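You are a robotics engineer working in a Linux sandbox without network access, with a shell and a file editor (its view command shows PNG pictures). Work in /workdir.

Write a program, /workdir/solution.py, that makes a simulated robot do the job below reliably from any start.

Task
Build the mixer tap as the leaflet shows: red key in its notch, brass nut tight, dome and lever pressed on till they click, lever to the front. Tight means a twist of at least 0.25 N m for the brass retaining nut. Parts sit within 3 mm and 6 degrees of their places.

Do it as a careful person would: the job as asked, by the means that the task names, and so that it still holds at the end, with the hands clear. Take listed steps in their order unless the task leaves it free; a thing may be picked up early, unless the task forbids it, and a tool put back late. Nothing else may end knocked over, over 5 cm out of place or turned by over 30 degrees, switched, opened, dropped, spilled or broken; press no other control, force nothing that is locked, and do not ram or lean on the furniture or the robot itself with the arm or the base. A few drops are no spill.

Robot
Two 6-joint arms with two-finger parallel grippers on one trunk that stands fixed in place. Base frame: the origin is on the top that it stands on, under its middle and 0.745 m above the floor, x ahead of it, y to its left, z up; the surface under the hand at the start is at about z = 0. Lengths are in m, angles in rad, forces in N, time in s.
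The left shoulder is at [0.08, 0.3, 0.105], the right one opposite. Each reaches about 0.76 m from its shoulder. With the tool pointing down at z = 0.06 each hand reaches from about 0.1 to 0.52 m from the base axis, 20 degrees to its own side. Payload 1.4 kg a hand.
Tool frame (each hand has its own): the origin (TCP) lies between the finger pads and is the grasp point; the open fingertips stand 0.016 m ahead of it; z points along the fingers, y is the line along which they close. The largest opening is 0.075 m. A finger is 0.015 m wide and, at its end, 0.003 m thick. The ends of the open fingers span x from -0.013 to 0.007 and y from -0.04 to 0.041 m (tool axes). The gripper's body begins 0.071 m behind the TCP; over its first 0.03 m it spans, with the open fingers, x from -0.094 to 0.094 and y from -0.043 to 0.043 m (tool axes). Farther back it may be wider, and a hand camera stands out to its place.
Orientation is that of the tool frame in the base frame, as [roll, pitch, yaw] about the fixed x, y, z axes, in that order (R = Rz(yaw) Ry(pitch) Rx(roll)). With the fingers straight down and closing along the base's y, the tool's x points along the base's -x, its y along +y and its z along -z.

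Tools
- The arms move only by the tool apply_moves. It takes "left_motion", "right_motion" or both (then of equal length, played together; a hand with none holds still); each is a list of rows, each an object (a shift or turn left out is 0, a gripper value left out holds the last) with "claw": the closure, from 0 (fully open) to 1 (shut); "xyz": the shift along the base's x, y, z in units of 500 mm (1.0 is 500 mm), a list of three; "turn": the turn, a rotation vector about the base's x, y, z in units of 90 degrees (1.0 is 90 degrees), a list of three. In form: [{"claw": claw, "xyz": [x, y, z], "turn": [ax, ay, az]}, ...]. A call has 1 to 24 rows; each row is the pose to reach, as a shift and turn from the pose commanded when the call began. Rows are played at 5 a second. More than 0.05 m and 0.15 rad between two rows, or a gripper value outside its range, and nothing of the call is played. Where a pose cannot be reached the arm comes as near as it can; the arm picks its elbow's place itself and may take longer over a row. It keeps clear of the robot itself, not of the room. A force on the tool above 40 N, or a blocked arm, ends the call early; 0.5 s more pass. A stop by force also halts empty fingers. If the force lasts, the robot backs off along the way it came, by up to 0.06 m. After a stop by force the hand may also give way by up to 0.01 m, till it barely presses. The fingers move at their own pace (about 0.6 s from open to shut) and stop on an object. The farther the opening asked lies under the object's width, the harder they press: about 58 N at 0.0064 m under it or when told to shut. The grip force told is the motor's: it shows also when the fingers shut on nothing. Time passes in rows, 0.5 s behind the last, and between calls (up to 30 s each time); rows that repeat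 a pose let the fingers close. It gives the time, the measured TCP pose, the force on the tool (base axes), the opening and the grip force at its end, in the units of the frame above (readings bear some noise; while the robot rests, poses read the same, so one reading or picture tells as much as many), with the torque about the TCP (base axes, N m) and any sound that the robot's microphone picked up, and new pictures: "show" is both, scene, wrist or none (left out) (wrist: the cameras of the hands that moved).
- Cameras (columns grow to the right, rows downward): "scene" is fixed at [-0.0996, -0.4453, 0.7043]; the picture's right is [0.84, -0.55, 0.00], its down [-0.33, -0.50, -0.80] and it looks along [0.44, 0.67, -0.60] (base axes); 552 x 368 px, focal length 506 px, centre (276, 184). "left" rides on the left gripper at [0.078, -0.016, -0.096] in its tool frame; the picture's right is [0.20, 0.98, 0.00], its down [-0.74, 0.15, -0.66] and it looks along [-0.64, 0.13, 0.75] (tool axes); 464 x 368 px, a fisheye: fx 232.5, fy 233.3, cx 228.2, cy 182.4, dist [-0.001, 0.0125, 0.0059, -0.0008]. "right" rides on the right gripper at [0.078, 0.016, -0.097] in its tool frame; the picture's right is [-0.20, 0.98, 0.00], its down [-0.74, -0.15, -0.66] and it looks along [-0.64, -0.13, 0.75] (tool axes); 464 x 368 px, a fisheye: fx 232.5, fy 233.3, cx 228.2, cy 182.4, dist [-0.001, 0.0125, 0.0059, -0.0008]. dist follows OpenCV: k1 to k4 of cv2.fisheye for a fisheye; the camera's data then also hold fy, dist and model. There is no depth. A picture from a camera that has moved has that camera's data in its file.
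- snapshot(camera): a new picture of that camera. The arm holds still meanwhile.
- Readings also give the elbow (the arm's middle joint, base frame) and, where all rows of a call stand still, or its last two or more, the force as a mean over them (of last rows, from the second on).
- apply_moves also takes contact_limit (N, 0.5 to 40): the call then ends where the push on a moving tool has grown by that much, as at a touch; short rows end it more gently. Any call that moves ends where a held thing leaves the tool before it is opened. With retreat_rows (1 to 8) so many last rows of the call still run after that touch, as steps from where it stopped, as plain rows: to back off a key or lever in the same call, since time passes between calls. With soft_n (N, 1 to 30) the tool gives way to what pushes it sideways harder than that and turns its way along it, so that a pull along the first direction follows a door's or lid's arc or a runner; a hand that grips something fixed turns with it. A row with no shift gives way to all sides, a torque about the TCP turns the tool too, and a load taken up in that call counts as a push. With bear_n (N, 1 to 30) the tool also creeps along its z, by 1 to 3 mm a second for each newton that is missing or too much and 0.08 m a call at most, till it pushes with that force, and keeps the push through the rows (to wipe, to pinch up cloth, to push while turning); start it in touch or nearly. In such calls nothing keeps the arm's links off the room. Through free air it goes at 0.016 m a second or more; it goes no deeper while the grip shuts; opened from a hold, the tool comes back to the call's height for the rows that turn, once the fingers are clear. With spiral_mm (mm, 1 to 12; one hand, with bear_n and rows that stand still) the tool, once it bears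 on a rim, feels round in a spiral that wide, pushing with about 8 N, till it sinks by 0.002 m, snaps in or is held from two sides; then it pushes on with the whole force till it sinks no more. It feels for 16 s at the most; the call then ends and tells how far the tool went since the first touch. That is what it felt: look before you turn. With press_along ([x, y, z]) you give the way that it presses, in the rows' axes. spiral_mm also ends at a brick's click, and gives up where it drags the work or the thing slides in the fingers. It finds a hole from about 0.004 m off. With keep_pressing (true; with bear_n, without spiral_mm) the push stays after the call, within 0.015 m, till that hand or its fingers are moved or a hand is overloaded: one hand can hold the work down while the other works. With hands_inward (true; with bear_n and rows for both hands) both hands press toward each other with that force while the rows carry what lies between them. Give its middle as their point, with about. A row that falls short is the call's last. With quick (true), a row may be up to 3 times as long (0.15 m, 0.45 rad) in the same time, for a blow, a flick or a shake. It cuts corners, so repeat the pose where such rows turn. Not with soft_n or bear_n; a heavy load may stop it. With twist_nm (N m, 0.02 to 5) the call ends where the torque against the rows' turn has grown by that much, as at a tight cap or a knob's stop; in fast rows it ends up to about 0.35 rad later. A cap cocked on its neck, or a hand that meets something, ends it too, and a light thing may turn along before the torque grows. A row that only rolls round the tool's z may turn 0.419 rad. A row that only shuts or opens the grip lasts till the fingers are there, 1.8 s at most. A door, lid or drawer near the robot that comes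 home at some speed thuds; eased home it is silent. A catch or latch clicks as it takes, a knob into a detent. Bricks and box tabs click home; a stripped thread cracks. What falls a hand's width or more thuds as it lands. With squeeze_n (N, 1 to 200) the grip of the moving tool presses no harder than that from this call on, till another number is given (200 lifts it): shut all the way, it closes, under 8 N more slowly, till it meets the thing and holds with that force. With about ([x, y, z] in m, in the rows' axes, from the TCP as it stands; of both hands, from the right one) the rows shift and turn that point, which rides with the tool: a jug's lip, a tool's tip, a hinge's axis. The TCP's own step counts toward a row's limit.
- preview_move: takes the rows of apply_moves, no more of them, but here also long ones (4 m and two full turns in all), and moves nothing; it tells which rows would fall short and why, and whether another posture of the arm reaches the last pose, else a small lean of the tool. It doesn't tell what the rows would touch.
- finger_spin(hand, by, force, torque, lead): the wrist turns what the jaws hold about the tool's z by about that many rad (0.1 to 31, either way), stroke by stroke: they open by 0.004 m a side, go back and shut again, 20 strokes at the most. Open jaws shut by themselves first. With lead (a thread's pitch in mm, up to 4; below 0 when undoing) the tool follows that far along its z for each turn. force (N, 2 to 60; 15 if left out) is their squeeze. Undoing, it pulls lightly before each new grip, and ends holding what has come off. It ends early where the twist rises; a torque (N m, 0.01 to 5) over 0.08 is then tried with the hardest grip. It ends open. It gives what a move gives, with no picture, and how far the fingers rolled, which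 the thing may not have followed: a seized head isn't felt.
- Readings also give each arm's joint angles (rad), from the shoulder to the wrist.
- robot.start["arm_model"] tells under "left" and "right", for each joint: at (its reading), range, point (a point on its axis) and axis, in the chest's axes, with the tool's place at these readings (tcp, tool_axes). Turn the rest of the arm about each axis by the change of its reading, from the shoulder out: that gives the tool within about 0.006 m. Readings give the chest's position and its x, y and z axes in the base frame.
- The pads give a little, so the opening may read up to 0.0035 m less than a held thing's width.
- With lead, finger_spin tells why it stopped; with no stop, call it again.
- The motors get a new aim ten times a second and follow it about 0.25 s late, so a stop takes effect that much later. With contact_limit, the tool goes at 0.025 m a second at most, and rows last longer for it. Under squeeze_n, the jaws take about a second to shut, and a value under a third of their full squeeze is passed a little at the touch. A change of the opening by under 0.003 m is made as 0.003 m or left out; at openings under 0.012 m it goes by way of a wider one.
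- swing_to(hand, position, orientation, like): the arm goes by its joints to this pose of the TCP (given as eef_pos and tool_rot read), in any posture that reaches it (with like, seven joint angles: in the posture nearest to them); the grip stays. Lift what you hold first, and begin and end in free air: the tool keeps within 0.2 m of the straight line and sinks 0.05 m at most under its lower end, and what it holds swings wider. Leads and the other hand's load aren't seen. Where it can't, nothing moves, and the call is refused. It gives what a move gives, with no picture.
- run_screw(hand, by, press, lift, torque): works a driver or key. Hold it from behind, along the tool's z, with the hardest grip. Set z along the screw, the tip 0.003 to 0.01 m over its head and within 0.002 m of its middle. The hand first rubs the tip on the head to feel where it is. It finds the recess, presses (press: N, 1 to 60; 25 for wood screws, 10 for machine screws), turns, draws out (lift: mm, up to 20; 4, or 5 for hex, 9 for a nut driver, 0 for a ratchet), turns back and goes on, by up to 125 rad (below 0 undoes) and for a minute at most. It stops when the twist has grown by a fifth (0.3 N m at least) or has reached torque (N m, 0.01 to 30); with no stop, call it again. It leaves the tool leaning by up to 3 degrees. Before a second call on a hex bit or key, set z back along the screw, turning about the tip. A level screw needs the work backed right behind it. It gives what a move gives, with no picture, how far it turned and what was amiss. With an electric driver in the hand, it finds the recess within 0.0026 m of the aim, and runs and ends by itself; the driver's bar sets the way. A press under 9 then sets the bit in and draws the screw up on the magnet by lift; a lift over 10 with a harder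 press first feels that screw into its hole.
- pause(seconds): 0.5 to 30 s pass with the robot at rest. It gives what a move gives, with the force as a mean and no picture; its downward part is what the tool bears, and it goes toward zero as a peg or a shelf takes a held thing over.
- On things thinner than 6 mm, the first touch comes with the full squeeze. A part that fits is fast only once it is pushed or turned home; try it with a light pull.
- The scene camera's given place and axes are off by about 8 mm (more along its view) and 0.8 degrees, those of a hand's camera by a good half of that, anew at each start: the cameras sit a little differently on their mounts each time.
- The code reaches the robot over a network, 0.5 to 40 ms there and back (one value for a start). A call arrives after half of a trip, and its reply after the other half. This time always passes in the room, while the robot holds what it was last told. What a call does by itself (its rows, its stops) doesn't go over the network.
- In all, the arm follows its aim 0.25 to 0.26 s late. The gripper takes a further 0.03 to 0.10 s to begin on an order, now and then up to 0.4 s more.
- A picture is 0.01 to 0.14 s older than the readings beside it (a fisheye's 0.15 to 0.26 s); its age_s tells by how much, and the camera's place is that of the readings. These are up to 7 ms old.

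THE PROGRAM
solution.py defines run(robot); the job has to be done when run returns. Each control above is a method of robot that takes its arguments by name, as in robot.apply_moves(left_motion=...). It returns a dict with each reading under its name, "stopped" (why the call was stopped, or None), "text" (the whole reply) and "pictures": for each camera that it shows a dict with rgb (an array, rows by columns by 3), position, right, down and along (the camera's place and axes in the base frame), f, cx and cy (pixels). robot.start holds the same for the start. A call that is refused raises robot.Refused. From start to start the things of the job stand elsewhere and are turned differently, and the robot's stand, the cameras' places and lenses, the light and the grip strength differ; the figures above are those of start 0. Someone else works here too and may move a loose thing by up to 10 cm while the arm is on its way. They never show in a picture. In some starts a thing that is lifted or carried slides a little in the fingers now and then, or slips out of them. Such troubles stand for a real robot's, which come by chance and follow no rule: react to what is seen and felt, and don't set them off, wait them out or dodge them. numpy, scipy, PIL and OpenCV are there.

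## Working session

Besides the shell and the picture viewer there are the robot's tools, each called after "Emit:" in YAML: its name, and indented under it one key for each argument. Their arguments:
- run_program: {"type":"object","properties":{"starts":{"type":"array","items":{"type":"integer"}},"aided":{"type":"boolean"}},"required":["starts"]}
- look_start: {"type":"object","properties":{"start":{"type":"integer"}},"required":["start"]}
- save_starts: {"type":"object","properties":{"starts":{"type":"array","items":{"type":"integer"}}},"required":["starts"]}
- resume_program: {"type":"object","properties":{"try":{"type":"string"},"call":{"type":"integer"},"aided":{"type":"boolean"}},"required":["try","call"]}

Start 0 reads:
time_s: 0.0
left_eef_pos: [0.3047, 0.2968, 0.1343]
left_tool_rot: [-3.138, -0.023, 3.142]
left_contact_force: [0.7, 0.4, -0.1]
left_moment: [-0.01, 0.03, 0.02]
left_gripper_width: 0.0751
left_grip_force: 0.2
left_joint angles: [0.009, 0.086, 0.0, 1.705, 1.375, 1.567, 0.009]
left_elbow: [0.102, 0.2998, 0.368]
right_eef_pos: [0.3954, -0.2971, 0.1211]
right_tool_rot: [3.138, -0.044, 3.14]
right_contact_force: [0.8, 0.2, -0.6]
right_moment: [0.01, 0.0, 0.0]
right_gripper_width: 0.0751
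right_grip_force: 0.1
right_joint angles: [0.005, 0.464, 0.0, 1.274, 1.447, 1.567, 0.007]
right_elbow: [0.1981, -0.2989, 0.341]
chest position: [-0.0001, -0.0, 0.1049]
chest axes: [[1.0, 0.0, 0.0], [0.0, 1.0, 0.0], [0.0, 0.0, 1.0]]
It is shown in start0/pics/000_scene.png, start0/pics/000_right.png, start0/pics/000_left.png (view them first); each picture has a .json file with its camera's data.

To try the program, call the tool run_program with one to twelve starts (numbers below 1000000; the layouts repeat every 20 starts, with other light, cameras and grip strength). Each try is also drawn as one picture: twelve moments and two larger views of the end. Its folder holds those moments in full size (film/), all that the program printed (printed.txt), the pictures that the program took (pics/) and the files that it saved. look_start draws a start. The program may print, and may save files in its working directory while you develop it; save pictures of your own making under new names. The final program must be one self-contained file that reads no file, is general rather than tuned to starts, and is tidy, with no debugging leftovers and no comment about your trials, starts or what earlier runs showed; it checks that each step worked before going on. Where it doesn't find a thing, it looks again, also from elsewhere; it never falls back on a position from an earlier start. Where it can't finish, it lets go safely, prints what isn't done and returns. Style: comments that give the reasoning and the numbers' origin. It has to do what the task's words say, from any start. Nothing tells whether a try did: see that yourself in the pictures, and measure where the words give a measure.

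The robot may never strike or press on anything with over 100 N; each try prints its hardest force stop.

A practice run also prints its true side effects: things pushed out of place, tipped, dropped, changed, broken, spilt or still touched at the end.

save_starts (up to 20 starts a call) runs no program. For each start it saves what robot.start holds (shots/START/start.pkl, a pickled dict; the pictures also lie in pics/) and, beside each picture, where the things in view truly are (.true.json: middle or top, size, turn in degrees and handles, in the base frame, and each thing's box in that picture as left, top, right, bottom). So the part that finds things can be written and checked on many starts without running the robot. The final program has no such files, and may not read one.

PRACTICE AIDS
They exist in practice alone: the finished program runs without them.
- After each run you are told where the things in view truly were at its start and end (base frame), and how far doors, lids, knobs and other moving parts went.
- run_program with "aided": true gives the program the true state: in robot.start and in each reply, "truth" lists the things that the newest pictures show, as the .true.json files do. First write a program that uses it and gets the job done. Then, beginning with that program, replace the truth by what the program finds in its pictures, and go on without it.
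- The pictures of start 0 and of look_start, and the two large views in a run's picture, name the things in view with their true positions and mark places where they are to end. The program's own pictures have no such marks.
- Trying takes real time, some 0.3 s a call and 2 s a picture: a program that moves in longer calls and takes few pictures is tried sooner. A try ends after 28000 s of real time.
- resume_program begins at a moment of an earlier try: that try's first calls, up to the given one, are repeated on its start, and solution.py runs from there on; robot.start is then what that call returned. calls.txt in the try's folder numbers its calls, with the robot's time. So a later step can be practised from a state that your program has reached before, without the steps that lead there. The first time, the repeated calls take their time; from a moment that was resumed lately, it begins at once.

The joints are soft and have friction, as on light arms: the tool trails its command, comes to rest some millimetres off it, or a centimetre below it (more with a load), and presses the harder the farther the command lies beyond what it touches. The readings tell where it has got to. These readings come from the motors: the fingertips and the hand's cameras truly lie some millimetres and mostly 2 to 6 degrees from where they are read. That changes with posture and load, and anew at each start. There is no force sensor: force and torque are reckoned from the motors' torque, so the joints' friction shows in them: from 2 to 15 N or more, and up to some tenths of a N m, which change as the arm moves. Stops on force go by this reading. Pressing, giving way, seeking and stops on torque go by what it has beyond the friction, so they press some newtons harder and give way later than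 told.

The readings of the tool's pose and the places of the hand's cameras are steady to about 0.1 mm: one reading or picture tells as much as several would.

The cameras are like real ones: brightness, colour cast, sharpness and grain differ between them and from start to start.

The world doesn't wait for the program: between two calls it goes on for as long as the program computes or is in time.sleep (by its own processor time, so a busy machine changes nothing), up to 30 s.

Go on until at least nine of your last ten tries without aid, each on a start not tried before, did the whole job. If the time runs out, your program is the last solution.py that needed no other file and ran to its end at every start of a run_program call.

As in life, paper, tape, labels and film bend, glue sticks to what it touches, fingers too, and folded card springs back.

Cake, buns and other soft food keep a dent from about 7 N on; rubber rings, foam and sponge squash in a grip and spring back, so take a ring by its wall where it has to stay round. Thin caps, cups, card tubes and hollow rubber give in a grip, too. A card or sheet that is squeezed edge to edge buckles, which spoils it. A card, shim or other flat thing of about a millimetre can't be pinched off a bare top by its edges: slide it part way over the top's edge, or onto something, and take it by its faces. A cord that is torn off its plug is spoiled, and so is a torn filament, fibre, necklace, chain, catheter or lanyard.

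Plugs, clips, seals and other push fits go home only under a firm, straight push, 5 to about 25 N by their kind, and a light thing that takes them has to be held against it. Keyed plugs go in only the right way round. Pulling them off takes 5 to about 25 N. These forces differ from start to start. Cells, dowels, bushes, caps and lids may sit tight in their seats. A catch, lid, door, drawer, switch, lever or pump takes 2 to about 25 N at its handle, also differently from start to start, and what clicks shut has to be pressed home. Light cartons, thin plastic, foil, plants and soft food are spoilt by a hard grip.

```bash
cd /workdir; ls -laR . | head -50; for f in start0/pics/*.json; do echo $f; cat $f; echo; done; nproc; free -g; python3 -c "import cv2, numpy, scipy; print(cv2.__version__, numpy.__version__, scipy.__version__)"; pip list 2>/dev/null
```

```text
.:
total 16
drwxr-xr-x  4 agent agent 4096 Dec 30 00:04 .
drwxr-xr-x 22 root  root  4096 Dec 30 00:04 ..
drwxr-xr-x  2 agent agent 4096 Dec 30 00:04 pics
drwxr-xr-x  3 agent agent 4096 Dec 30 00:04 start0

./pics:
total 8
drwxr-xr-x 2 agent agent 4096 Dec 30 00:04 .
drwxr-xr-x 4 agent agent 4096 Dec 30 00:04 ..

./start0:
total 12
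drwxr-xr-x 3 agent agent 4096 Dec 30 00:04 .
drwxr-xr-x 4 agent agent 4096 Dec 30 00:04 ..
drwxr-xr-x 2 agent agent 4096 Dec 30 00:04 pics

./start0/pics:
total 832
drwxr-xr-x 2 agent agent   4096 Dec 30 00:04 .
drwxr-xr-x 3 agent agent   4096 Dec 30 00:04 ..
-rw-r--r-- 1 agent agent    274 Jan  1  1970 000_left.json
-rw-r--r-- 1 agent agent 214548 Jan  1  1970 000_left.png
-rw-r--r-- 1 agent agent    272 Jan  1  1970 000_right.json
-rw-r--r-- 1 agent agent 239685 Jan  1  1970 000_right.png
-rw-r--r-- 1 agent agent    198 Jan  1  1970 000_scene.json
-rw-r--r-- 1 agent agent 370229 Jan  1  1970 000_scene.png
start0/pics/000_left.json
{"position": [0.2295, 0.2807, 0.2331], "right": [-0.2026, 0.9793, -0.0001], "down": [0.7536, 0.156, 0.6385], "along": [0.6254, 0.1292, -0.7696], "f": 232.5, "cx": 228.2, "cy": 182.4, "fy": 233.3, "dist": [-0.001, 0.0125, 0.0059, -0.0008], "model": "fisheye", "age_s": 0.196}
start0/pics/000_right.json
{"position": [0.321, -0.2812, 0.2207], "right": [0.206, 0.9786, -0.0068], "down": [0.766, -0.1569, 0.6234], "along": [0.609, -0.1335, -0.7819], "f": 232.5, "cx": 228.2, "cy": 182.4, "fy": 233.3, "dist": [-0.001, 0.0125, 0.0059, -0.0008], "model": "fisheye", "age_s": 0.19}
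start0/pics/000_scene.json
{"position": [-0.0996, -0.4453, 0.7043], "right": [0.8353, -0.5499, 0.0], "down": [-0.329, -0.4998, -0.8012], "along": [0.4405, 0.6692, -0.5984], "f": 505.5, "cx": 276.0, "cy": 184.0, "age_s": 0.11}
2
               total        used        free      shared  buff/cache   available
Mem:               3           0           3           0           0           3
Swap:              0           0           0
4.12.0 2.3.5 1.16.1
```

View /workdir/start0/pics/000_scene.png

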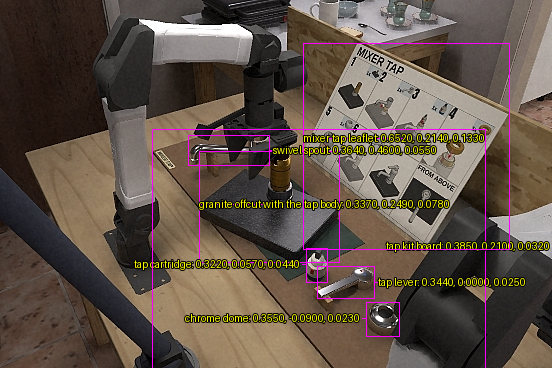

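View /workdir/start0/pics/000_right.png

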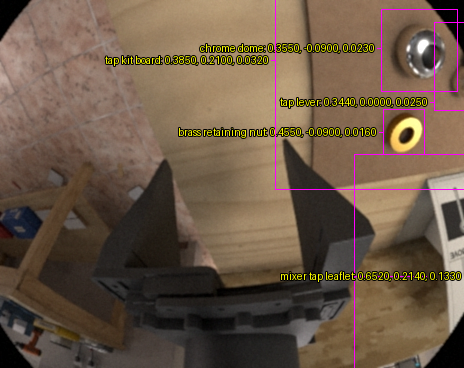

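View /workdir/start0/pics/000_left.png

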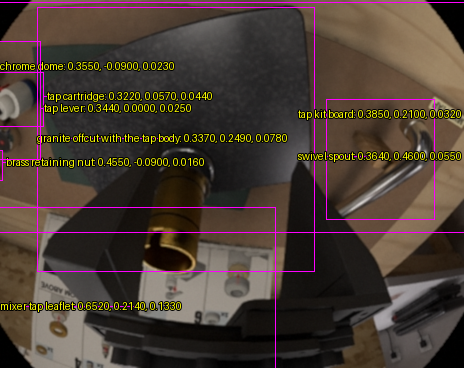

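Emit:
save_starts:
  starts: [0,1,2,3,4,5,6,7,8,9,10,11,12,13,14,15,16,17,18,19]

```text
shots/0: start.pkl, pics/000_scene.true.json, pics/000_right.true.json, pics/000_left.true.json
shots/1: start.pkl, pics/000_scene.true.json, pics/000_right.true.json, pics/000_left.true.json
shots/2: start.pkl, pics/000_scene.true.json, pics/000_right.true.json, pics/000_left.true.json
shots/3: start.pkl, pics/000_scene.true.json, pics/000_right.true.json, pics/000_left.true.json
shots/4: start.pkl, pics/000_scene.true.json, pics/000_right.true.json, pics/000_left.true.json
shots/5: start.pkl, pics/000_scene.true.json, pics/000_right.true.json, pics/000_left.true.json
shots/6: start.pkl, pics/000_scene.true.json, pics/000_right.true.json, pics/000_left.true.json
shots/7: start.pkl, pics/000_scene.true.json, pics/000_right.true.json, pics/000_left.true.json
shots/8: start.pkl, pics/000_scene.true.json, pics/000_right.true.json, pics/000_left.true.json
shots/9: start.pkl, pics/000_scene.true.json, pics/000_right.true.json, pics/000_left.true.json
shots/10: start.pkl, pics/000_scene.true.json, pics/000_right.true.json, pics/000_left.true.json
shots/11: start.pkl, pics/000_scene.true.json, pics/000_right.true.json, pics/000_left.true.json
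shots/12: start.pkl, pics/000_scene.true.json, pics/000_right.true.json, pics/000_left.true.json
shots/13: start.pkl, pics/000_scene.true.json, pics/000_right.true.json, pics/000_left.true.json
shots/14: start.pkl, pics/000_scene.true.json, pics/000_right.true.json, pics/000_left.true.json
shots/15: start.pkl, pics/000_scene.true.json, pics/000_right.true.json, pics/000_left.true.json
shots/16: start.pkl, pics/000_scene.true.json, pics/000_right.true.json, pics/000_left.true.json
shots/17: start.pkl, pics/000_scene.true.json, pics/000_right.true.json, pics/000_left.true.json
shots/18: start.pkl, pics/000_scene.true.json, pics/000_right.true.json, pics/000_left.true.json
shots/19: start.pkl, pics/000_scene.true.json, pics/000_right.true.json, pics/000_left.true.json
```

Emit:
look_start:
  start: 1

```text
time_s: 0.0
left_eef_pos: [0.3954, 0.2961, 0.1101]
left_tool_rot: [-3.138, -0.032, 3.14]
left_contact_force: [0.3, 0.3, 0.3]
left_moment: [-0.03, -0.03, 0.01]
left_gripper_width: 0.075
left_grip_force: 0.0
left_joint angles: [0.009, 0.449, 0.0, 1.339, 1.386, 1.567, 0.007]
left_elbow: [0.1951, 0.2991, 0.3431]
right_eef_pos: [0.3975, -0.2967, 0.1179]
right_tool_rot: [3.136, -0.037, -3.14]
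right_contact_force: [-0.5, -0.4, -0.9]
right_moment: [0.0, 0.05, -0.02]
right_gripper_width: 0.075
right_grip_force: 0.1
right_joint angles: [0.007, 0.466, 0.0, 1.283, 1.429, 1.566, 0.005]
right_elbow: [0.1981, -0.299, 0.3409]
chest position: [-0.0001, -0.0001, 0.1051]
chest axes: [[1.0, 0.0, 0.0], [0.0, 1.0, 0.0], [0.0, 0.0, 1.0]]
pictures: runs/002_start1/pics/000_scene.png, runs/002_start1/pics/000_right.png, runs/002_start1/pics/000_left.png
```

```bash
cd /workdir; ls -R shots/0; cat shots/0/pics/000_scene.true.json; echo; cat shots/0/pics/000_left.true.json; echo; python3 -c "
import pickle
d=pickle.load(open('shots/0/start.pkl','rb'))
for k,v in d.items():
    if k=='pictures':
        for c,p in v.items(): print(c,{a:(b if a!='rgb' else b.shape) for a,b in p.items()})
    else: print(k,v)
"
```

```text
shots/0:
pics
start.pkl

shots/0/pics:
000_left.json
000_left.png
000_left.true.json
000_right.json
000_right.png
000_right.true.json
000_scene.json
000_scene.png
000_scene.true.json
{"time_s": 0.0, "things": [{"name": "granite offcut with the tap body", "centre": [0.337, 0.249, 0.078], "size": [0.25, 0.17, 0.133], "yaw": -67.0, "tilt": 0, "foot_top_z": [0.011, 0.144], "box": [199, 151, 339, 262]}, {"name": "swivel spout", "centre": [0.364, 0.46, 0.055], "size": [0.051, 0.213, 0.091], "yaw": -90.0, "tilt": 0, "foot_top_z": [0.009, 0.1], "box": [188, 135, 269, 165]}, {"name": "tap cartridge", "centre": [0.322, 0.057, 0.044], "size": [0.035, 0.038, 0.067], "yaw": -64.0, "tilt": 4, "foot_top_z": [0.008, 0.079], "box": [306, 248, 327, 282]}, {"name": "brass retaining nut", "centre": [0.455, -0.09, 0.016], "size": [0.048, 0.048, 0.014], "yaw": -90.0, "tilt": 0, "foot_top_z": [0.009, 0.023]}, {"name": "chrome dome", "centre": [0.355, -0.09, 0.023], "size": [0.056, 0.056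, 0.028], "yaw": -90.0, "tilt": 0, "foot_top_z": [0.009, 0.038], "box": [366, 302, 399, 336]}, {"name": "tap lever", "centre": [0.344, 0.0, 0.025], "size": [0.041, 0.122, 0.031], "yaw": -90.0, "tilt": 0, "foot_top_z": [0.009, 0.04], "box": [317, 266, 374, 298]}, {"name": "tap kit board", "centre": [0.385, 0.21, 0.032], "size": [0.84, 0.31, 0.064], "yaw": -90.0, "tilt": 0, "foot_top_z": [0.0, 0.064], "box": [152, 129, 485, 368]}, {"name": "mixer tap leaflet", "centre": [0.652, 0.214, 0.133], "size": [0.42, 0.193, 0.265], "yaw": -90.0, "tilt": 0, "foot_top_z": [0.0, 0.265], "box": [303, 43, 509, 249]}]}
{"time_s": 0.0, "things": [{"name": "granite offcut with the tap body", "centre": [0.337, 0.249, 0.078], "size": [0.25, 0.17, 0.133], "yaw": -67.0, "tilt": 0, "foot_top_z": [0.011, 0.144], "box": [37, 7, 314, 271]}, {"name": "swivel spout", "centre": [0.364, 0.46, 0.055], "size": [0.051, 0.213, 0.091], "yaw": -90.0, "tilt": 0, "foot_top_z": [0.009, 0.1], "box": [326, 99, 434, 219]}, {"name": "tap cartridge", "centre": [0.322, 0.057, 0.044], "size": [0.035, 0.038, 0.067], "yaw": -64.0, "tilt": 4, "foot_top_z": [0.008, 0.079], "box": [-18, 72, 43, 126]}, {"name": "brass retaining nut", "centre": [0.455, -0.09, 0.016], "size": [0.048, 0.048, 0.014], "yaw": -90.0, "tilt": 0, "foot_top_z": [0.009, 0.023], "box": [-23, 150, 2, 180]}, {"name": "chrome dome", "centre": [0.355, -0.09, 0.023], "size": [0.056, 0.056, 0.028], "yaw": -90.0, "tilt": 0, "foot_top_z": [0.009, 0.038], "box": [-41, 85, -12, 136]}, {"name": "tap lever", "centre": [0.344, 0.0, 0.025], "size": [0.041, 0.122, 0.031], "yaw": -90.0, "tilt": 0, "foot_top_z": [0.009, 0.04], "box": [-43, 41, 40, 159]}, {"name": "tap kit board", "centre": [0.385, 0.21, 0.032], "size": [0.84, 0.31, 0.064], "yaw": -90.0, "tilt": 0, "foot_top_z":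 [0.0, 0.064], "box": [-41, 2, 472, 232]}, {"name": "mixer tap leaflet", "centre": [0.652, 0.214, 0.133], "size": [0.42, 0.193, 0.265], "yaw": -90.0, "tilt": 0, "foot_top_z": [0.0, 0.265], "box": [-5, 207, 275, 408]}]}
stopped None
text time_s: 0.0
left_eef_pos: [0.3047, 0.2968, 0.1343]
left_tool_rot: [-3.138, -0.023, 3.142]
left_contact_force: [0.7, 0.4, -0.1]
left_moment: [-0.01, 0.03, 0.02]
left_gripper_width: 0.0751
left_grip_force: 0.2
left_joint angles: [0.009, 0.086, 0.0, 1.705, 1.375, 1.567, 0.009]
left_elbow: [0.102, 0.2998, 0.368]
right_eef_pos: [0.3954, -0.2971, 0.1211]
right_tool_rot: [3.138, -0.044, 3.14]
right_contact_force: [0.8, 0.2, -0.6]
right_moment: [0.01, 0.0, 0.0]
right_gripper_width: 0.0751
right_grip_force: 0.1
right_joint angles: [0.005, 0.464, 0.0, 1.274, 1.447, 1.567, 0.007]
right_elbow: [0.1981, -0.2989, 0.341]
chest position: [-0.0001, -0.0, 0.1049]
chest axes: [[1.0, 0.0, 0.0], [0.0, 1.0, 0.0], [0.0, 0.0, 1.0]]
time_s 0.0
left_eef_pos [0.3047, 0.2968, 0.1343]
left_tool_rot [-3.138, -0.023, 3.142]
left_contact_force [0.7, 0.4, -0.1]
left_moment [-0.01, 0.03, 0.02]
left_gripper_width 0.0751
left_grip_force 0.2
left_joint angles [0.009, 0.086, 0.0, 1.705, 1.375, 1.567, 0.009]
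left_elbow [0.102, 0.2998, 0.368]
right_eef_pos [0.3954, -0.2971, 0.1211]
right_tool_rot [3.138, -0.044, 3.14]
right_contact_force [0.8, 0.2, -0.6]
right_moment [0.01, 0.0, 0.0]
right_gripper_width 0.0751
right_grip_force 0.1
right_joint angles [0.005, 0.464, 0.0, 1.274, 1.447, 1.567, 0.007]
right_elbow [0.1981, -0.2989, 0.341]
chest position [-0.0001, -0.0, 0.1049]
chest axes [[1.0, 0.0, 0.0], [0.0, 1.0, 0.0], [0.0, 0.0, 1.0]]
scene {'position': array([-0.0996, -0.4453,  0.7043]), 'right': array([ 0.8353, -0.5499,  0.    ]), 'down': array([-0.329 , -0.4998, -0.8012]), 'along': array([ 0.4405,  0.6692, -0.5984]), 'f': 505.5, 'cx': 276.0, 'cy': 184.0, 'age_s': 0.11, 'rgb': (368, 552, 3)}
right {'position': array([ 0.321 , -0.2812,  0.2207]), 'right': array([ 0.206 ,  0.9786, -0.0068]), 'down': array([ 0.766 , -0.1569,  0.6234]), 'along': array([ 0.609 , -0.1335, -0.7819]), 'f': 232.5, 'cx': 228.2, 'cy': 182.4, 'fy': 233.3, 'dist': array([-0.001 ,  0.0125,  0.0059, -0.0008]), 'model': 'fisheye', 'age_s': 0.19, 'rgb': (368, 464, 3)}
left {'position': array([0.2295, 0.2807, 0.2331]), 'right': array([-2.026e-01,  9.793e-01, -1.000e-04]), 'down': array([0.7536, 0.156 , 0.6385]), 'along': array([ 0.6254,  0.1292, -0.7696]), 'f': 232.5, 'cx': 228.2, 'cy': 182.4, 'fy': 233.3, 'dist': array([-0.001 ,  0.0125,  0.0059, -0.0008]), 'model': 'fisheye', 'age_s': 0.196, 'rgb': (368, 464, 3)}
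arm_model {'left': {'at': [0.00855, 0.08465, 0.0, 1.70536, 1.37497, 1.56643, 0.00925], 'range': [[-2.58309, 3.01942], [-1.53589, 2.05949], [0.0, 0.0], [0.03491, 3.05433], [-1.53589, 1.53589], [0.03491, 3.10669], [-2.05949, 2.05949]], 'point': [[0.06, 0.3, -0.0409], [0.08, 0.2998, 0.0], [0.08, 0.2998, 0.0], [0.1023, 0.2996, 0.2631], [0.3545, 0.2975, 0.2684], [0.3922, 0.2972, 0.1935], [0.3519, 0.2974, 0.1591]], 'axis': [[0.0, 0.0, -1.0], [0.0085, 1.0, 0.0], [0.0, 0.0, 0.0], [0.0085, 1.0, 0.0], [0.0085, 1.0, 0.0], [0.9997, -0.0085, -0.0235], [0.0235, 0.0041, 0.9997]], 'slides': [False, False, False, False, False, False, False], 'tcp': [0.3049, 0.2968, 0.0292], 'tool_axes': [[-0.9997, -0.0006, 0.0235], [-0.0007, 1.0, -0.0041], [-0.0235, -0.0041, -0.9997]]}, 'right': {'at': [0.00576, 0.46443, 0.0, 1.27374, 1.44723, 1.56696, 0.00785], 'range': [[-2.58309, 3.01942], [-1.53589, 2.05949], [0.0, 0.0], [0.03491, 3.05433], [-1.53589, 1.53589], [0.03491, 3.10669], [-2.05949, 2.05949]], 'point': [[0.06, -0.3, -0.0409], [0.08, -0.2999, 0.0], [0.08, -0.2999, 0.0], [0.1983, -0.2992, 0.2361], [0.4498, -0.2977, 0.2544], [0.486, -0.2975, 0.1787], [0.445, -0.2976, 0.1452]], 'axis': [[0.0, 0.0, 1.0], [-0.0058, 1.0, 0.0], [0.0, 0.0, 0.0], [-0.0058, 1.0, 0.0], [-0.0058, 1.0, 0.0], [-0.999, -0.0058, 0.0439], [-0.044, 0.0036, -0.999]], 'slides': [False, False, False, False, False, False, False], 'tcp': [0.3953, -0.2971, 0.0162], 'tool_axes': [[-0.999, 0.002, 0.044], [0.0022, 1.0, 0.0035], [-0.044, 0.0036, -0.999]]}}
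```

View /workdir/runs/002_start1/pics/000_scene.png

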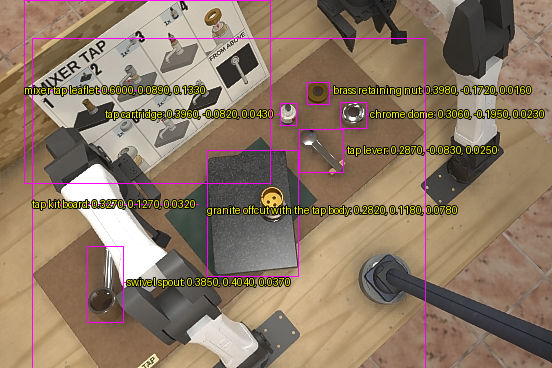

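```bash
cd /workdir; mkdir -p dev viz; cat > dev/mont.py <<'E'
import sys, cv2, numpy as np
def mont(files, cols, out, scale=1.0, labels=None):
    ims=[cv2.imread(f) if isinstance(f,str) else f for f in files]
    ims=[cv2.resize(i,None,fx=scale,fy=scale,interpolation=cv2.INTER_CUBIC) for i in ims]
    h=max(i.shape[0] for i in ims); w=max(i.shape[1] for i in ims)
    rows=(len(ims)+cols-1)//cols
    M=np.zeros((rows*h,cols*w,3),np.uint8)
    for k,i in enumerate(ims):
        r,c=divmod(k,cols); M[r*h:r*h+i.shape[0],c*w:c*w+i.shape[1]]=i
        l=labels[k] if labels else (files[k][-28:] if isinstance(files[k],str) else str(k))
        cv2.putText(M,str(l),(c*w+4,r*h+14),0,0.45,(0,255,255),1)
    cv2.imwrite(out,M)
if __name__=='__main__':
    mont(sys.argv[4:],int(sys.argv[2]),sys.argv[1],float(sys.argv[3]))
E
python3 dev/mont.py viz/s0.png 3 1 shots/{0,1,2,3,4,5,6,7,8}/pics/000_scene.png
python3 dev/mont.py viz/s1.png 3 1 shots/{9,10,11,12,13,14,15,16,17,18,19}/pics/000_scene.png
python3 - <<'E'
import json,pickle
for s in range(20):
    d=pickle.load(open(f'shots/{s}/start.pkl','rb'))
    print('---',s, 'cam',d['pictures']['scene']['position'], d['pictures']['scene']['f'], d['pictures']['scene']['rgb'].shape, d['left_eef_pos'], d['right_eef_pos'], d['pictures']['left']['f'],d['pictures']['left']['rgb'].shape, d['chest position'])
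    t=json.load(open(f'shots/{s}/pics/000_scene.true.json'))
    for x in t['things']: print('   ',x['name'][:16].ljust(16),x['centre'],x['size'],x['yaw'],x['tilt'],x['foot_top_z'], {k:v for k,v in x.items() if k not in('name','centre','size','yaw','tilt','foot_top_z','box')})
E
```

```text
--- 0 cam [-0.0996 -0.4453  0.7043] 505.5 (368, 552, 3) [0.3047, 0.2968, 0.1343] [0.3954, -0.2971, 0.1211] 232.5 (368, 464, 3) [-0.0001, -0.0, 0.1049]
    granite offcut w [0.337, 0.249, 0.078] [0.25, 0.17, 0.133] -67.0 0 [0.011, 0.144] {}
    swivel spout     [0.364, 0.46, 0.055] [0.051, 0.213, 0.091] -90.0 0 [0.009, 0.1] {}
    tap cartridge    [0.322, 0.057, 0.044] [0.035, 0.038, 0.067] -64.0 4 [0.008, 0.079] {}
    brass retaining  [0.455, -0.09, 0.016] [0.048, 0.048, 0.014] -90.0 0 [0.009, 0.023] {}
    chrome dome      [0.355, -0.09, 0.023] [0.056, 0.056, 0.028] -90.0 0 [0.009, 0.038] {}
    tap lever        [0.344, 0.0, 0.025] [0.041, 0.122, 0.031] -90.0 0 [0.009, 0.04] {}
    tap kit board    [0.385, 0.21, 0.032] [0.84, 0.31, 0.064] -90.0 0 [0.0, 0.064] {}
    mixer tap leafle [0.652, 0.214, 0.133] [0.42, 0.193, 0.265] -90.0 0 [0.0, 0.265] {}
--- 1 cam [0.0862 0.2037 1.0394] 485.7 (368, 552, 3) [0.3954, 0.2961, 0.1101] [0.3975, -0.2967, 0.1179] 232.5 (368, 464, 3) [-0.0001, -0.0001, 0.1051]
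    granite offcut w [0.282, 0.118, 0.078] [0.25, 0.17, 0.133] 145.0 0 [0.011, 0.144] {}
    swivel spout     [0.385, 0.404, 0.037] [0.051, 0.213, 0.091] 51.0 16 [-0.036, 0.111] {}
    tap cartridge    [0.396, -0.082, 0.043] [0.035, 0.038, 0.067] -90.0 0 [0.009, 0.076] {}
    brass retaining  [0.398, -0.172, 0.016] [0.048, 0.048, 0.014] -90.0 0 [0.009, 0.023] {}
    chrome dome      [0.306, -0.195, 0.023] [0.056, 0.056, 0.028] 166.0 0 [0.009, 0.038] {}
    tap lever        [0.287, -0.083, 0.025] [0.041, 0.122, 0.031] -90.0 0 [0.009, 0.04] {}
    tap kit board    [0.327, 0.127, 0.032] [0.84, 0.31, 0.064] -90.0 0 [0.0, 0.064] {}
    mixer tap leafle [0.6, 0.089, 0.133] [0.42, 0.193, 0.265] -90.0 0 [0.0, 0.265] {}
--- 2 cam [0.0587 0.2566 0.9991] 505.5 (368, 552, 3) [0.3978, 0.2967, 0.1032] [0.3963, -0.2968, 0.1193] 232.5 (368, 464, 3) [0.0001, 0.0, 0.1052]
    granite offcut w [0.277, 0.084, 0.078] [0.25, 0.17, 0.133] 2.0 0 [0.011, 0.144] {}
    swivel spout     [0.415, 0.421, 0.034] [0.051, 0.213, 0.091] 94.0 19 [-0.044, 0.112] {}
    tap cartridge    [0.431, -0.067, 0.043] [0.035, 0.038, 0.067] -99.0 0 [0.009, 0.076] {}
    brass retaining  [0.405, -0.19, 0.016] [0.048, 0.048, 0.014] -90.0 0 [0.009, 0.023] {}
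    chrome dome      [0.305, -0.19, 0.023] [0.056, 0.056, 0.028] -90.0 0 [0.009, 0.038] {}
    tap lever        [0.294, -0.1, 0.025] [0.041, 0.122, 0.031] -90.0 0 [0.009, 0.04] {}
    tap kit board    [0.335, 0.11, 0.032] [0.84, 0.31, 0.064] -90.0 0 [0.0, 0.064] {}
    mixer tap leafle [0.599, 0.114, 0.133] [0.42, 0.193, 0.265] -88.0 0 [0.0, 0.265] {}
--- 3 cam [-0.1774  0.0535  1.3393] 505.5 (368, 552, 3) [0.3928, 0.2972, 0.111] [0.3972, -0.297, 0.1183] 232.5 (368, 464, 3) [-0.0, 0.0002, 0.105]
    granite offcut w [0.321, 0.135, 0.078] [0.25, 0.17, 0.133] -123.0 0 [0.011, 0.144] {}
    swivel spout     [0.415, 0.47, 0.034] [0.051, 0.213, 0.091] -142.0 19 [-0.044, 0.112] {}
    tap cartridge    [0.509, -0.084, 0.043] [0.035, 0.038, 0.067] -102.0 0 [0.009, 0.076] {}
    brass retaining  [0.464, -0.181, 0.016] [0.048, 0.048, 0.014] -143.0 0 [0.009, 0.023] {}
    chrome dome      [0.337, -0.211, 0.023] [0.056, 0.056, 0.028] -113.0 0 [0.009, 0.038] {}
    tap lever        [0.344, -0.1, 0.025] [0.041, 0.122, 0.031] -90.0 0 [0.009, 0.04] {}
    tap kit board    [0.385, 0.11, 0.032] [0.84, 0.31, 0.064] -90.0 0 [0.0, 0.064] {}
    mixer tap leafle [0.643, 0.11, 0.133] [0.42, 0.193, 0.265] -90.0 0 [0.0, 0.265] {}
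--- 4 cam [0.0475 0.1147 1.052 ] 479.2 (368, 552, 3) [0.3986, 0.2963, 0.1089] [0.1875, -0.6287, 0.1168] 232.5 (368, 464, 3) [-0.0, -0.0, 0.1049]
    granite offcut w [0.282, -0.167, 0.078] [0.25, 0.17, 0.133] 127.0 0 [0.011, 0.144] {}
    swivel spout     [0.421, 0.133, 0.037] [0.051, 0.213, 0.091] -175.0 16 [-0.036, 0.111] {}
    tap cartridge    [0.391, -0.394, 0.043] [0.035, 0.038, 0.067] -91.0 0 [0.009, 0.076] {}
    brass retaining  [0.409, -0.471, 0.016] [0.048, 0.048, 0.014] -155.0 0 [0.009, 0.023] {}
    chrome dome      [0.292, -0.483, 0.023] [0.056, 0.056, 0.028] -91.0 0 [0.009, 0.038] {}
    tap lever        [0.282, -0.393, 0.025] [0.041, 0.122, 0.031] -91.0 0 [0.009, 0.04] {}
--- 5 cam [0.0424 0.0174 0.9747] 505.5 (368, 552, 3) [0.3963, 0.297, 0.1123] [0.3947, -0.2965, 0.1205] 232.5 (368, 464, 3) [-0.0002, -0.0001, 0.1049]
    granite offcut w [0.323, 0.041, 0.078] [0.25, 0.17, 0.133] -2.0 0 [0.011, 0.144] {}
    swivel spout     [0.455, 0.331, 0.036] [0.051, 0.213, 0.091] 79.0 18 [-0.04, 0.112] {}
    tap cartridge    [0.448, -0.11, 0.043] [0.035, 0.038, 0.067] -119.0 0 [0.009, 0.076] {}
    brass retaining  [0.455, -0.24, 0.016] [0.048, 0.048, 0.014] -90.0 0 [0.009, 0.023] {}
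    chrome dome      [0.349, -0.222, 0.023] [0.056, 0.056, 0.028] -25.0 0 [0.009, 0.038] {}
    tap lever        [0.344, -0.15, 0.025] [0.041, 0.122, 0.031] -90.0 0 [0.009, 0.04] {}
    tap kit board    [0.385, 0.06, 0.032] [0.84, 0.31, 0.064] -90.0 0 [0.0, 0.064] {}
    mixer tap leafle [0.643, 0.06, 0.133] [0.42, 0.193, 0.265] -90.0 0 [0.0, 0.265] {}
--- 6 cam [-0.4015 -1.41    1.478 ] 505.5 (368, 552, 3) [0.3985, 0.2961, 0.1125] [0.3969, -0.2963, 0.1188] 232.5 (368, 464, 3) [0.0, -0.0001, 0.1051]
    granite offcut w [0.341, 0.111, 0.078] [0.25, 0.17, 0.133] -45.0 0 [0.011, 0.144] {}
    swivel spout     [0.329, 0.413, 0.037] [0.051, 0.213, 0.091] -169.0 16 [-0.036, 0.111] {}
    tap cartridge    [0.43, -0.085, 0.043] [0.035, 0.038, 0.067] 102.0 0 [0.009, 0.076] {}
    brass retaining  [0.443, -0.18, 0.016] [0.048, 0.048, 0.014] -24.0 0 [0.009, 0.023] {}
    chrome dome      [0.336, -0.198, 0.023] [0.056, 0.056, 0.028] -91.0 0 [0.009, 0.038] {}
    tap lever        [0.326, -0.108, 0.025] [0.041, 0.122, 0.031] -91.0 0 [0.009, 0.04] {}
    tap kit board    [0.369, 0.102, 0.032] [0.84, 0.31, 0.064] -91.0 0 [0.0, 0.064] {}
    mixer tap leafle [0.647, 0.077, 0.133] [0.42, 0.193, 0.265] -90.0 0 [0.0, 0.265] {}
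--- 7 cam [ 0.088  -0.3296  0.9057] 492.2 (368, 552, 3) [0.3977, 0.2969, 0.1098] [0.3973, -0.2966, 0.1181] 232.5 (368, 464, 3) [0.0002, -0.0001, 0.1049]
    granite offcut w [0.369, 0.087, 0.078] [0.25, 0.17, 0.133] 8.0 0 [0.011, 0.144] {}
    swivel spout     [0.369, 0.49, 0.037] [0.051, 0.213, 0.091] 94.0 16 [-0.036, 0.111] {}
    tap cartridge    [0.433, -0.043, 0.043] [0.035, 0.038, 0.067] -88.0 0 [0.009, 0.076] {}
    brass retaining  [0.445, -0.112, 0.016] [0.048, 0.048, 0.014] 36.0 0 [0.009, 0.023] {}
    chrome dome      [0.338, -0.137, 0.023] [0.056, 0.056, 0.028] -88.0 0 [0.009, 0.038] {}
    tap lever        [0.324, -0.047, 0.025] [0.041, 0.122, 0.031] -88.0 0 [0.009, 0.04] {}
    tap kit board    [0.357, 0.164, 0.032] [0.84, 0.31, 0.064] -88.0 0 [0.0, 0.064] {}
    mixer tap leafle [0.644, 0.157, 0.133] [0.42, 0.193, 0.265] -89.0 0 [0.0, 0.265] {}
--- 8 cam [-0.0642 -0.3285  0.8434] 505.5 (368, 552, 3) [0.3966, 0.2966, 0.1104] [0.3971, -0.2973, 0.119] 232.5 (368, 464, 3) [0.0, -0.0002, 0.1051]
    granite offcut w [0.378, 0.163, 0.078] [0.25, 0.17, 0.133] -15.0 0 [0.011, 0.144] {}
    swivel spout     [0.455, 0.445, 0.037] [0.051, 0.213, 0.091] 12.0 16 [-0.036, 0.111] {}
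    tap cartridge    [0.453, 0.0, 0.043] [0.035, 0.038, 0.067] -90.0 0 [0.009, 0.076] {}
    brass retaining  [0.455, -0.09, 0.016] [0.048, 0.048, 0.014] -90.0 0 [0.009, 0.023] {}
    chrome dome      [0.355, -0.09, 0.023] [0.056, 0.056, 0.028] -90.0 0 [0.009, 0.038] {}
    tap lever        [0.344, 0.0, 0.025] [0.041, 0.122, 0.031] -90.0 0 [0.009, 0.04] {}
    tap kit board    [0.385, 0.21, 0.032] [0.84, 0.31, 0.064] -90.0 0 [0.0, 0.064] {}
    mixer tap leafle [0.65, 0.157, 0.133] [0.42, 0.193, 0.265] -88.0 0 [0.0, 0.265] {}
--- 9 cam [-0.213  -0.4018  0.7592] 505.5 (368, 552, 3) [0.3972, 0.2964, 0.1097] [0.3979, -0.2971, 0.1176] 232.5 (368, 464, 3) [-0.0002, 0.0, 0.1049]
    granite offcut w [0.277, 0.183, 0.078] [0.25, 0.17, 0.133] 106.0 0 [0.011, 0.144] {}
    swivel spout     [0.376, 0.501, 0.037] [0.051, 0.213, 0.091] -170.0 16 [-0.036, 0.111] {}
    tap cartridge    [0.442, 0.015, 0.043] [0.035, 0.038, 0.067] 70.0 0 [0.009, 0.076] {}
    brass retaining  [0.411, -0.069, 0.016] [0.048, 0.048, 0.014] 135.0 0 [0.009, 0.023] {}
    chrome dome      [0.305, -0.09, 0.023] [0.056, 0.056, 0.028] -90.0 0 [0.009, 0.038] {}
    tap lever        [0.287, -0.017, 0.025] [0.041, 0.122, 0.031] -80.0 1 [0.009, 0.042] {}
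    tap kit board    [0.335, 0.21, 0.032] [0.84, 0.31, 0.064] -90.0 0 [0.0, 0.064] {}
    mixer tap leafle [0.595, 0.17, 0.133] [0.42, 0.193, 0.265] -90.0 0 [0.0, 0.265] {}
--- 10 cam [-0.1435  0.7076  1.0311] 505.5 (368, 552, 3) [0.3966, 0.2962, 0.1106] [0.3972, -0.297, 0.1182] 232.5 (368, 464, 3) [0.0001, -0.0001, 0.105]
    granite offcut w [0.335, -0.018, 0.078] [0.25, 0.17, 0.133] 166.0 0 [0.011, 0.144] {}
    swivel spout     [0.367, 0.243, 0.043] [0.051, 0.213, 0.091] 60.0 12 [-0.024, 0.109] {}
    tap cartridge    [0.321, -0.167, 0.045] [0.035, 0.038, 0.067] 6.0 0 [0.011, 0.078] {}
    brass retaining  [0.453, -0.326, 0.016] [0.048, 0.048, 0.014] -18.0 0 [0.009, 0.023] {}
    chrome dome      [0.339, -0.346, 0.023] [0.056, 0.056, 0.028] -90.0 0 [0.009, 0.038] {}
    tap lever        [0.388, -0.227, 0.025] [0.041, 0.122, 0.031] 88.0 0 [0.009, 0.04] {}
    tap kit board    [0.368, -0.046, 0.032] [0.84, 0.31, 0.064] -90.0 0 [0.0, 0.064] {}
    mixer tap leafle [0.657, 0.006, 0.133] [0.42, 0.193, 0.265] -90.0 0 [0.0, 0.265] {}
--- 11 cam [-0.342   0.9507  0.8036] 505.5 (368, 552, 3) [0.3968, 0.2968, 0.11] [0.3973, -0.2966, 0.1189] 232.5 (368, 464, 3) [0.0001, -0.0002, 0.105]
    granite offcut w [0.36, 0.171, 0.078] [0.25, 0.17, 0.133] -90.0 0 [0.011, 0.144] {}
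    swivel spout     [0.371, 0.429, 0.037] [0.051, 0.213, 0.091] 27.0 16 [-0.036, 0.111] {}
    tap cartridge    [0.495, 0.051, 0.043] [0.035, 0.038, 0.067] 54.0 0 [0.009, 0.076] {}
    brass retaining  [0.447, -0.13, 0.016] [0.048, 0.048, 0.014] -90.0 0 [0.009, 0.023] {}
    chrome dome      [0.347, -0.129, 0.023] [0.056, 0.056, 0.028] -90.0 0 [0.009, 0.038] {}
    tap lever        [0.337, -0.039, 0.025] [0.041, 0.122, 0.031] -90.0 0 [0.009, 0.04] {}
    tap kit board    [0.38, 0.171, 0.032] [0.84, 0.31, 0.064] -90.0 0 [0.0, 0.064] {}
    mixer tap leafle [0.65, 0.158, 0.133] [0.42, 0.193, 0.265] -89.0 0 [0.0, 0.265] {}
--- 12 cam [-0.0166  0.162   1.3941] 505.5 (368, 552, 3) [0.3976, 0.2966, 0.121] [0.3989, -0.2969, 0.1263] 232.5 (368, 464, 3) [0.0001, 0.0, 0.105]
    granite offcut w [0.338, 0.143, 0.078] [0.25, 0.17, 0.133] 55.0 0 [0.011, 0.144] {}
    swivel spout     [0.403, 0.449, 0.034] [0.051, 0.213, 0.091] -146.0 19 [-0.044, 0.112] {}
    tap cartridge    [0.484, -0.055, 0.043] [0.035, 0.038, 0.067] 170.0 0 [0.009, 0.076] {}
    brass retaining  [0.455, -0.223, 0.016] [0.048, 0.048, 0.014] -171.0 0 [0.009, 0.023] {}
    chrome dome      [0.34, -0.212, 0.023] [0.056, 0.056, 0.028] -89.0 0 [0.009, 0.038] {}
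    tap lever        [0.338, -0.086, 0.025] [0.041, 0.122, 0.031] -83.0 0 [0.009, 0.04] {}
    tap kit board    [0.365, 0.088, 0.032] [0.84, 0.31, 0.064] -89.0 0 [0.0, 0.064] {}
    mixer tap leafle [0.653, 0.062, 0.133] [0.42, 0.193, 0.265] -90.0 0 [0.0, 0.265] {}
--- 13 cam [-0.1194 -0.3402  0.7988] 505.5 (368, 552, 3) [0.3979, 0.2968, 0.1064] [0.3953, -0.297, 0.1222] 232.5 (368, 464, 3) [-0.0, -0.0001, 0.105]
    granite offcut w [0.367, 0.14, 0.078] [0.25, 0.17, 0.133] -168.0 0 [0.011, 0.144] {}
    swivel spout     [0.317, 0.454, 0.037] [0.051, 0.213, 0.091] -83.0 16 [-0.036, 0.111] {}
    tap cartridge    [0.467, -0.014, 0.043] [0.035, 0.038, 0.067] -171.0 0 [0.009, 0.076] {}
    brass retaining  [0.419, -0.154, 0.016] [0.048, 0.048, 0.014] -92.0 0 [0.009, 0.023] {}
    chrome dome      [0.326, -0.13, 0.023] [0.056, 0.056, 0.028] -114.0 0 [0.009, 0.038] {}
    tap lever        [0.312, -0.06, 0.025] [0.041, 0.122, 0.031] -92.0 0 [0.009, 0.04] {}
    tap kit board    [0.36, 0.148, 0.032] [0.84, 0.31, 0.064] -92.0 0 [0.0, 0.064] {}
    mixer tap leafle [0.658, 0.179, 0.133] [0.42, 0.193, 0.265] -90.0 0 [0.0, 0.265] {}
--- 14 cam [ 0.0674 -0.151   0.991 ] 423.7 (368, 552, 3) [0.3973, 0.2967, 0.1119] [0.3949, -0.2967, 0.1208] 232.5 (368, 464, 3) [-0.0001, -0.0, 0.1051]
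    granite offcut w [0.331, 0.116, 0.078] [0.25, 0.17, 0.133] 87.0 0 [0.011, 0.144] {}
    swivel spout     [0.397, 0.393, 0.037] [0.051, 0.213, 0.091] 142.0 16 [-0.036, 0.111] {}
    tap cartridge    [0.476, -0.094, 0.043] [0.035, 0.038, 0.067] 171.0 0 [0.009, 0.076] {}
    brass retaining  [0.428, -0.232, 0.016] [0.048, 0.048, 0.014] -90.0 0 [0.009, 0.023] {}
    chrome dome      [0.328, -0.232, 0.023] [0.056, 0.056, 0.028] -90.0 0 [0.009, 0.038] {}
    tap lever        [0.317, -0.142, 0.025] [0.041, 0.122, 0.031] -90.0 0 [0.009, 0.04] {}
    tap kit board    [0.357, 0.068, 0.032] [0.84, 0.31, 0.064] -90.0 0 [0.0, 0.064] {}
    mixer tap leafle [0.641, -0.01, 0.133] [0.42, 0.193, 0.265] -86.0 0 [0.0, 0.265] {}
--- 15 cam [-0.0562 -0.0809  1.349 ] 505.5 (368, 552, 3) [0.3957, 0.2964, 0.1105] [0.3975, -0.2971, 0.1185] 232.5 (368, 464, 3) [0.0001, 0.0001, 0.105]
    granite offcut w [0.335, 0.138, 0.078] [0.25, 0.17, 0.133] -167.0 0 [0.011, 0.144] {}
    swivel spout     [0.31, 0.375, 0.038] [0.051, 0.213, 0.091] -22.0 15 [-0.034, 0.111] {}
    tap cartridge    [0.39, -0.02, 0.043] [0.035, 0.038, 0.067] -100.0 0 [0.009, 0.076] {}
    brass retaining  [0.398, -0.16, 0.016] [0.048, 0.048, 0.014] -12.0 0 [0.009, 0.023] {}
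    chrome dome      [0.305, -0.14, 0.023] [0.056, 0.056, 0.028] -90.0 0 [0.009, 0.038] {}
    tap lever        [0.294, -0.05, 0.025] [0.041, 0.122, 0.031] -90.0 0 [0.009, 0.04] {}
    tap kit board    [0.335, 0.16, 0.032] [0.84, 0.31, 0.064] -90.0 0 [0.0, 0.064] {}
    mixer tap leafle [0.595, 0.116, 0.133] [0.42, 0.193, 0.265] -90.0 0 [0.0, 0.265] {}
--- 16 cam [0.0491 0.1153 1.0625] 505.5 (368, 552, 3) [0.3954, 0.2975, 0.1127] [0.398, -0.2967, 0.1177] 232.5 (368, 464, 3) [0.0, -0.0, 0.1052]
    granite offcut w [0.285, 0.186, 0.078] [0.25, 0.17, 0.133] -90.0 0 [0.011, 0.144] {}
    swivel spout     [0.281, 0.423, 0.037] [0.051, 0.213, 0.091] -8.0 16 [-0.036, 0.111] {}
    tap cartridge    [0.422, 0.081, 0.043] [0.035, 0.038, 0.067] 178.0 0 [0.009, 0.076] {}
    brass retaining  [0.385, -0.092, 0.016] [0.048, 0.048, 0.014] -23.0 0 [0.009, 0.023] {}
    chrome dome      [0.274, -0.114, 0.023] [0.056, 0.056, 0.028] -90.0 0 [0.009, 0.038] {}
    tap lever        [0.264, -0.024, 0.025] [0.041, 0.122, 0.031] -90.0 0 [0.009, 0.04] {}
    tap kit board    [0.305, 0.186, 0.032] [0.84, 0.31, 0.064] -90.0 0 [0.0, 0.064] {}
    mixer tap leafle [0.583, 0.078, 0.133] [0.42, 0.193, 0.265] -87.0 0 [0.0, 0.265] {}
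--- 17 cam [-0.2263  0.8152  0.8685] 505.5 (368, 552, 3) [0.395, 0.2965, 0.1133] [0.398, -0.2963, 0.1177] 232.5 (368, 464, 3) [-0.0001, 0.0, 0.1051]
    granite offcut w [0.338, -0.11, 0.078] [0.25, 0.17, 0.133] 91.0 0 [0.011, 0.144] {}
    swivel spout     [0.389, 0.179, 0.034] [0.051, 0.213, 0.091] 83.0 19 [-0.044, 0.112] {}
    tap cartridge    [0.372, -0.329, 0.043] [0.035, 0.038, 0.067] -91.0 0 [0.009, 0.076] {}
    brass retaining  [0.373, -0.419, 0.016] [0.048, 0.048, 0.014] -91.0 0 [0.009, 0.023] {}
    chrome dome      [0.273, -0.418, 0.023] [0.056, 0.056, 0.028] -91.0 0 [0.009, 0.038] {}
    tap lever        [0.263, -0.327, 0.025] [0.041, 0.122, 0.031] -91.0 0 [0.009, 0.04] {}
    tap kit board    [0.306, -0.118, 0.032] [0.84, 0.31, 0.064] -91.0 0 [0.0, 0.064] {}
    mixer tap leafle [0.61, -0.185, 0.133] [0.42, 0.193, 0.265] -89.0 0 [0.0, 0.265] {}
--- 18 cam [0.1274 0.1226 1.0612] 505.5 (368, 552, 3) [0.3963, 0.297, 0.1103] [0.3971, -0.2971, 0.1188] 232.5 (368, 464, 3) [-0.0, -0.0001, 0.105]
    granite offcut w [0.33, 0.108, 0.078] [0.25, 0.17, 0.133] 15.0 0 [0.011, 0.144] {}
    swivel spout     [0.302, 0.456, 0.035] [0.051, 0.213, 0.091] -62.0 18 [-0.041, 0.112] {}
    tap cartridge    [0.453, -0.05, 0.043] [0.035, 0.038, 0.067] -90.0 0 [0.009, 0.076] {}
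    brass retaining  [0.455, -0.14, 0.016] [0.048, 0.048, 0.014] -90.0 0 [0.009, 0.023] {}
    chrome dome      [0.355, -0.14, 0.023] [0.056, 0.056, 0.028] -90.0 0 [0.009, 0.038] {}
    tap lever        [0.344, -0.05, 0.025] [0.041, 0.122, 0.031] -90.0 0 [0.009, 0.04] {}
    tap kit board    [0.385, 0.16, 0.032] [0.84, 0.31, 0.064] -90.0 0 [0.0, 0.064] {}
    mixer tap leafle [0.655, 0.098, 0.133] [0.42, 0.193, 0.265] -91.0 0 [0.0, 0.265] {}
--- 19 cam [-0.0911 -0.3827  0.7802] 505.5 (368, 552, 3) [0.3975, 0.2964, 0.1006] [0.3973, -0.2965, 0.1188] 232.5 (368, 464, 3) [0.0, -0.0001, 0.105]
    granite offcut w [0.344, 0.108, 0.078] [0.25, 0.17, 0.133] 25.0 0 [0.011, 0.144] {}
    swivel spout     [0.396, 0.476, 0.037] [0.051, 0.213, 0.091] -113.0 16 [-0.036, 0.111] {}
    tap cartridge    [0.462, -0.054, 0.043] [0.035, 0.038, 0.067] -96.0 0 [0.009, 0.076] {}
    brass retaining  [0.459, -0.154, 0.016] [0.048, 0.048, 0.014] -146.0 0 [0.009, 0.023] {}
    chrome dome      [0.342, -0.147, 0.023] [0.056, 0.056, 0.028] -88.0 0 [0.009, 0.038] {}
    tap lever        [0.328, -0.057, 0.025] [0.041, 0.122, 0.031] -88.0 0 [0.009, 0.04] {}
    tap kit board    [0.361, 0.154, 0.032] [0.84, 0.31, 0.064] -88.0 0 [0.0, 0.064] {}
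    mixer tap leafle [0.648, 0.141, 0.133] [0.42, 0.193, 0.265] -89.0 0 [0.0, 0.265] {}
```

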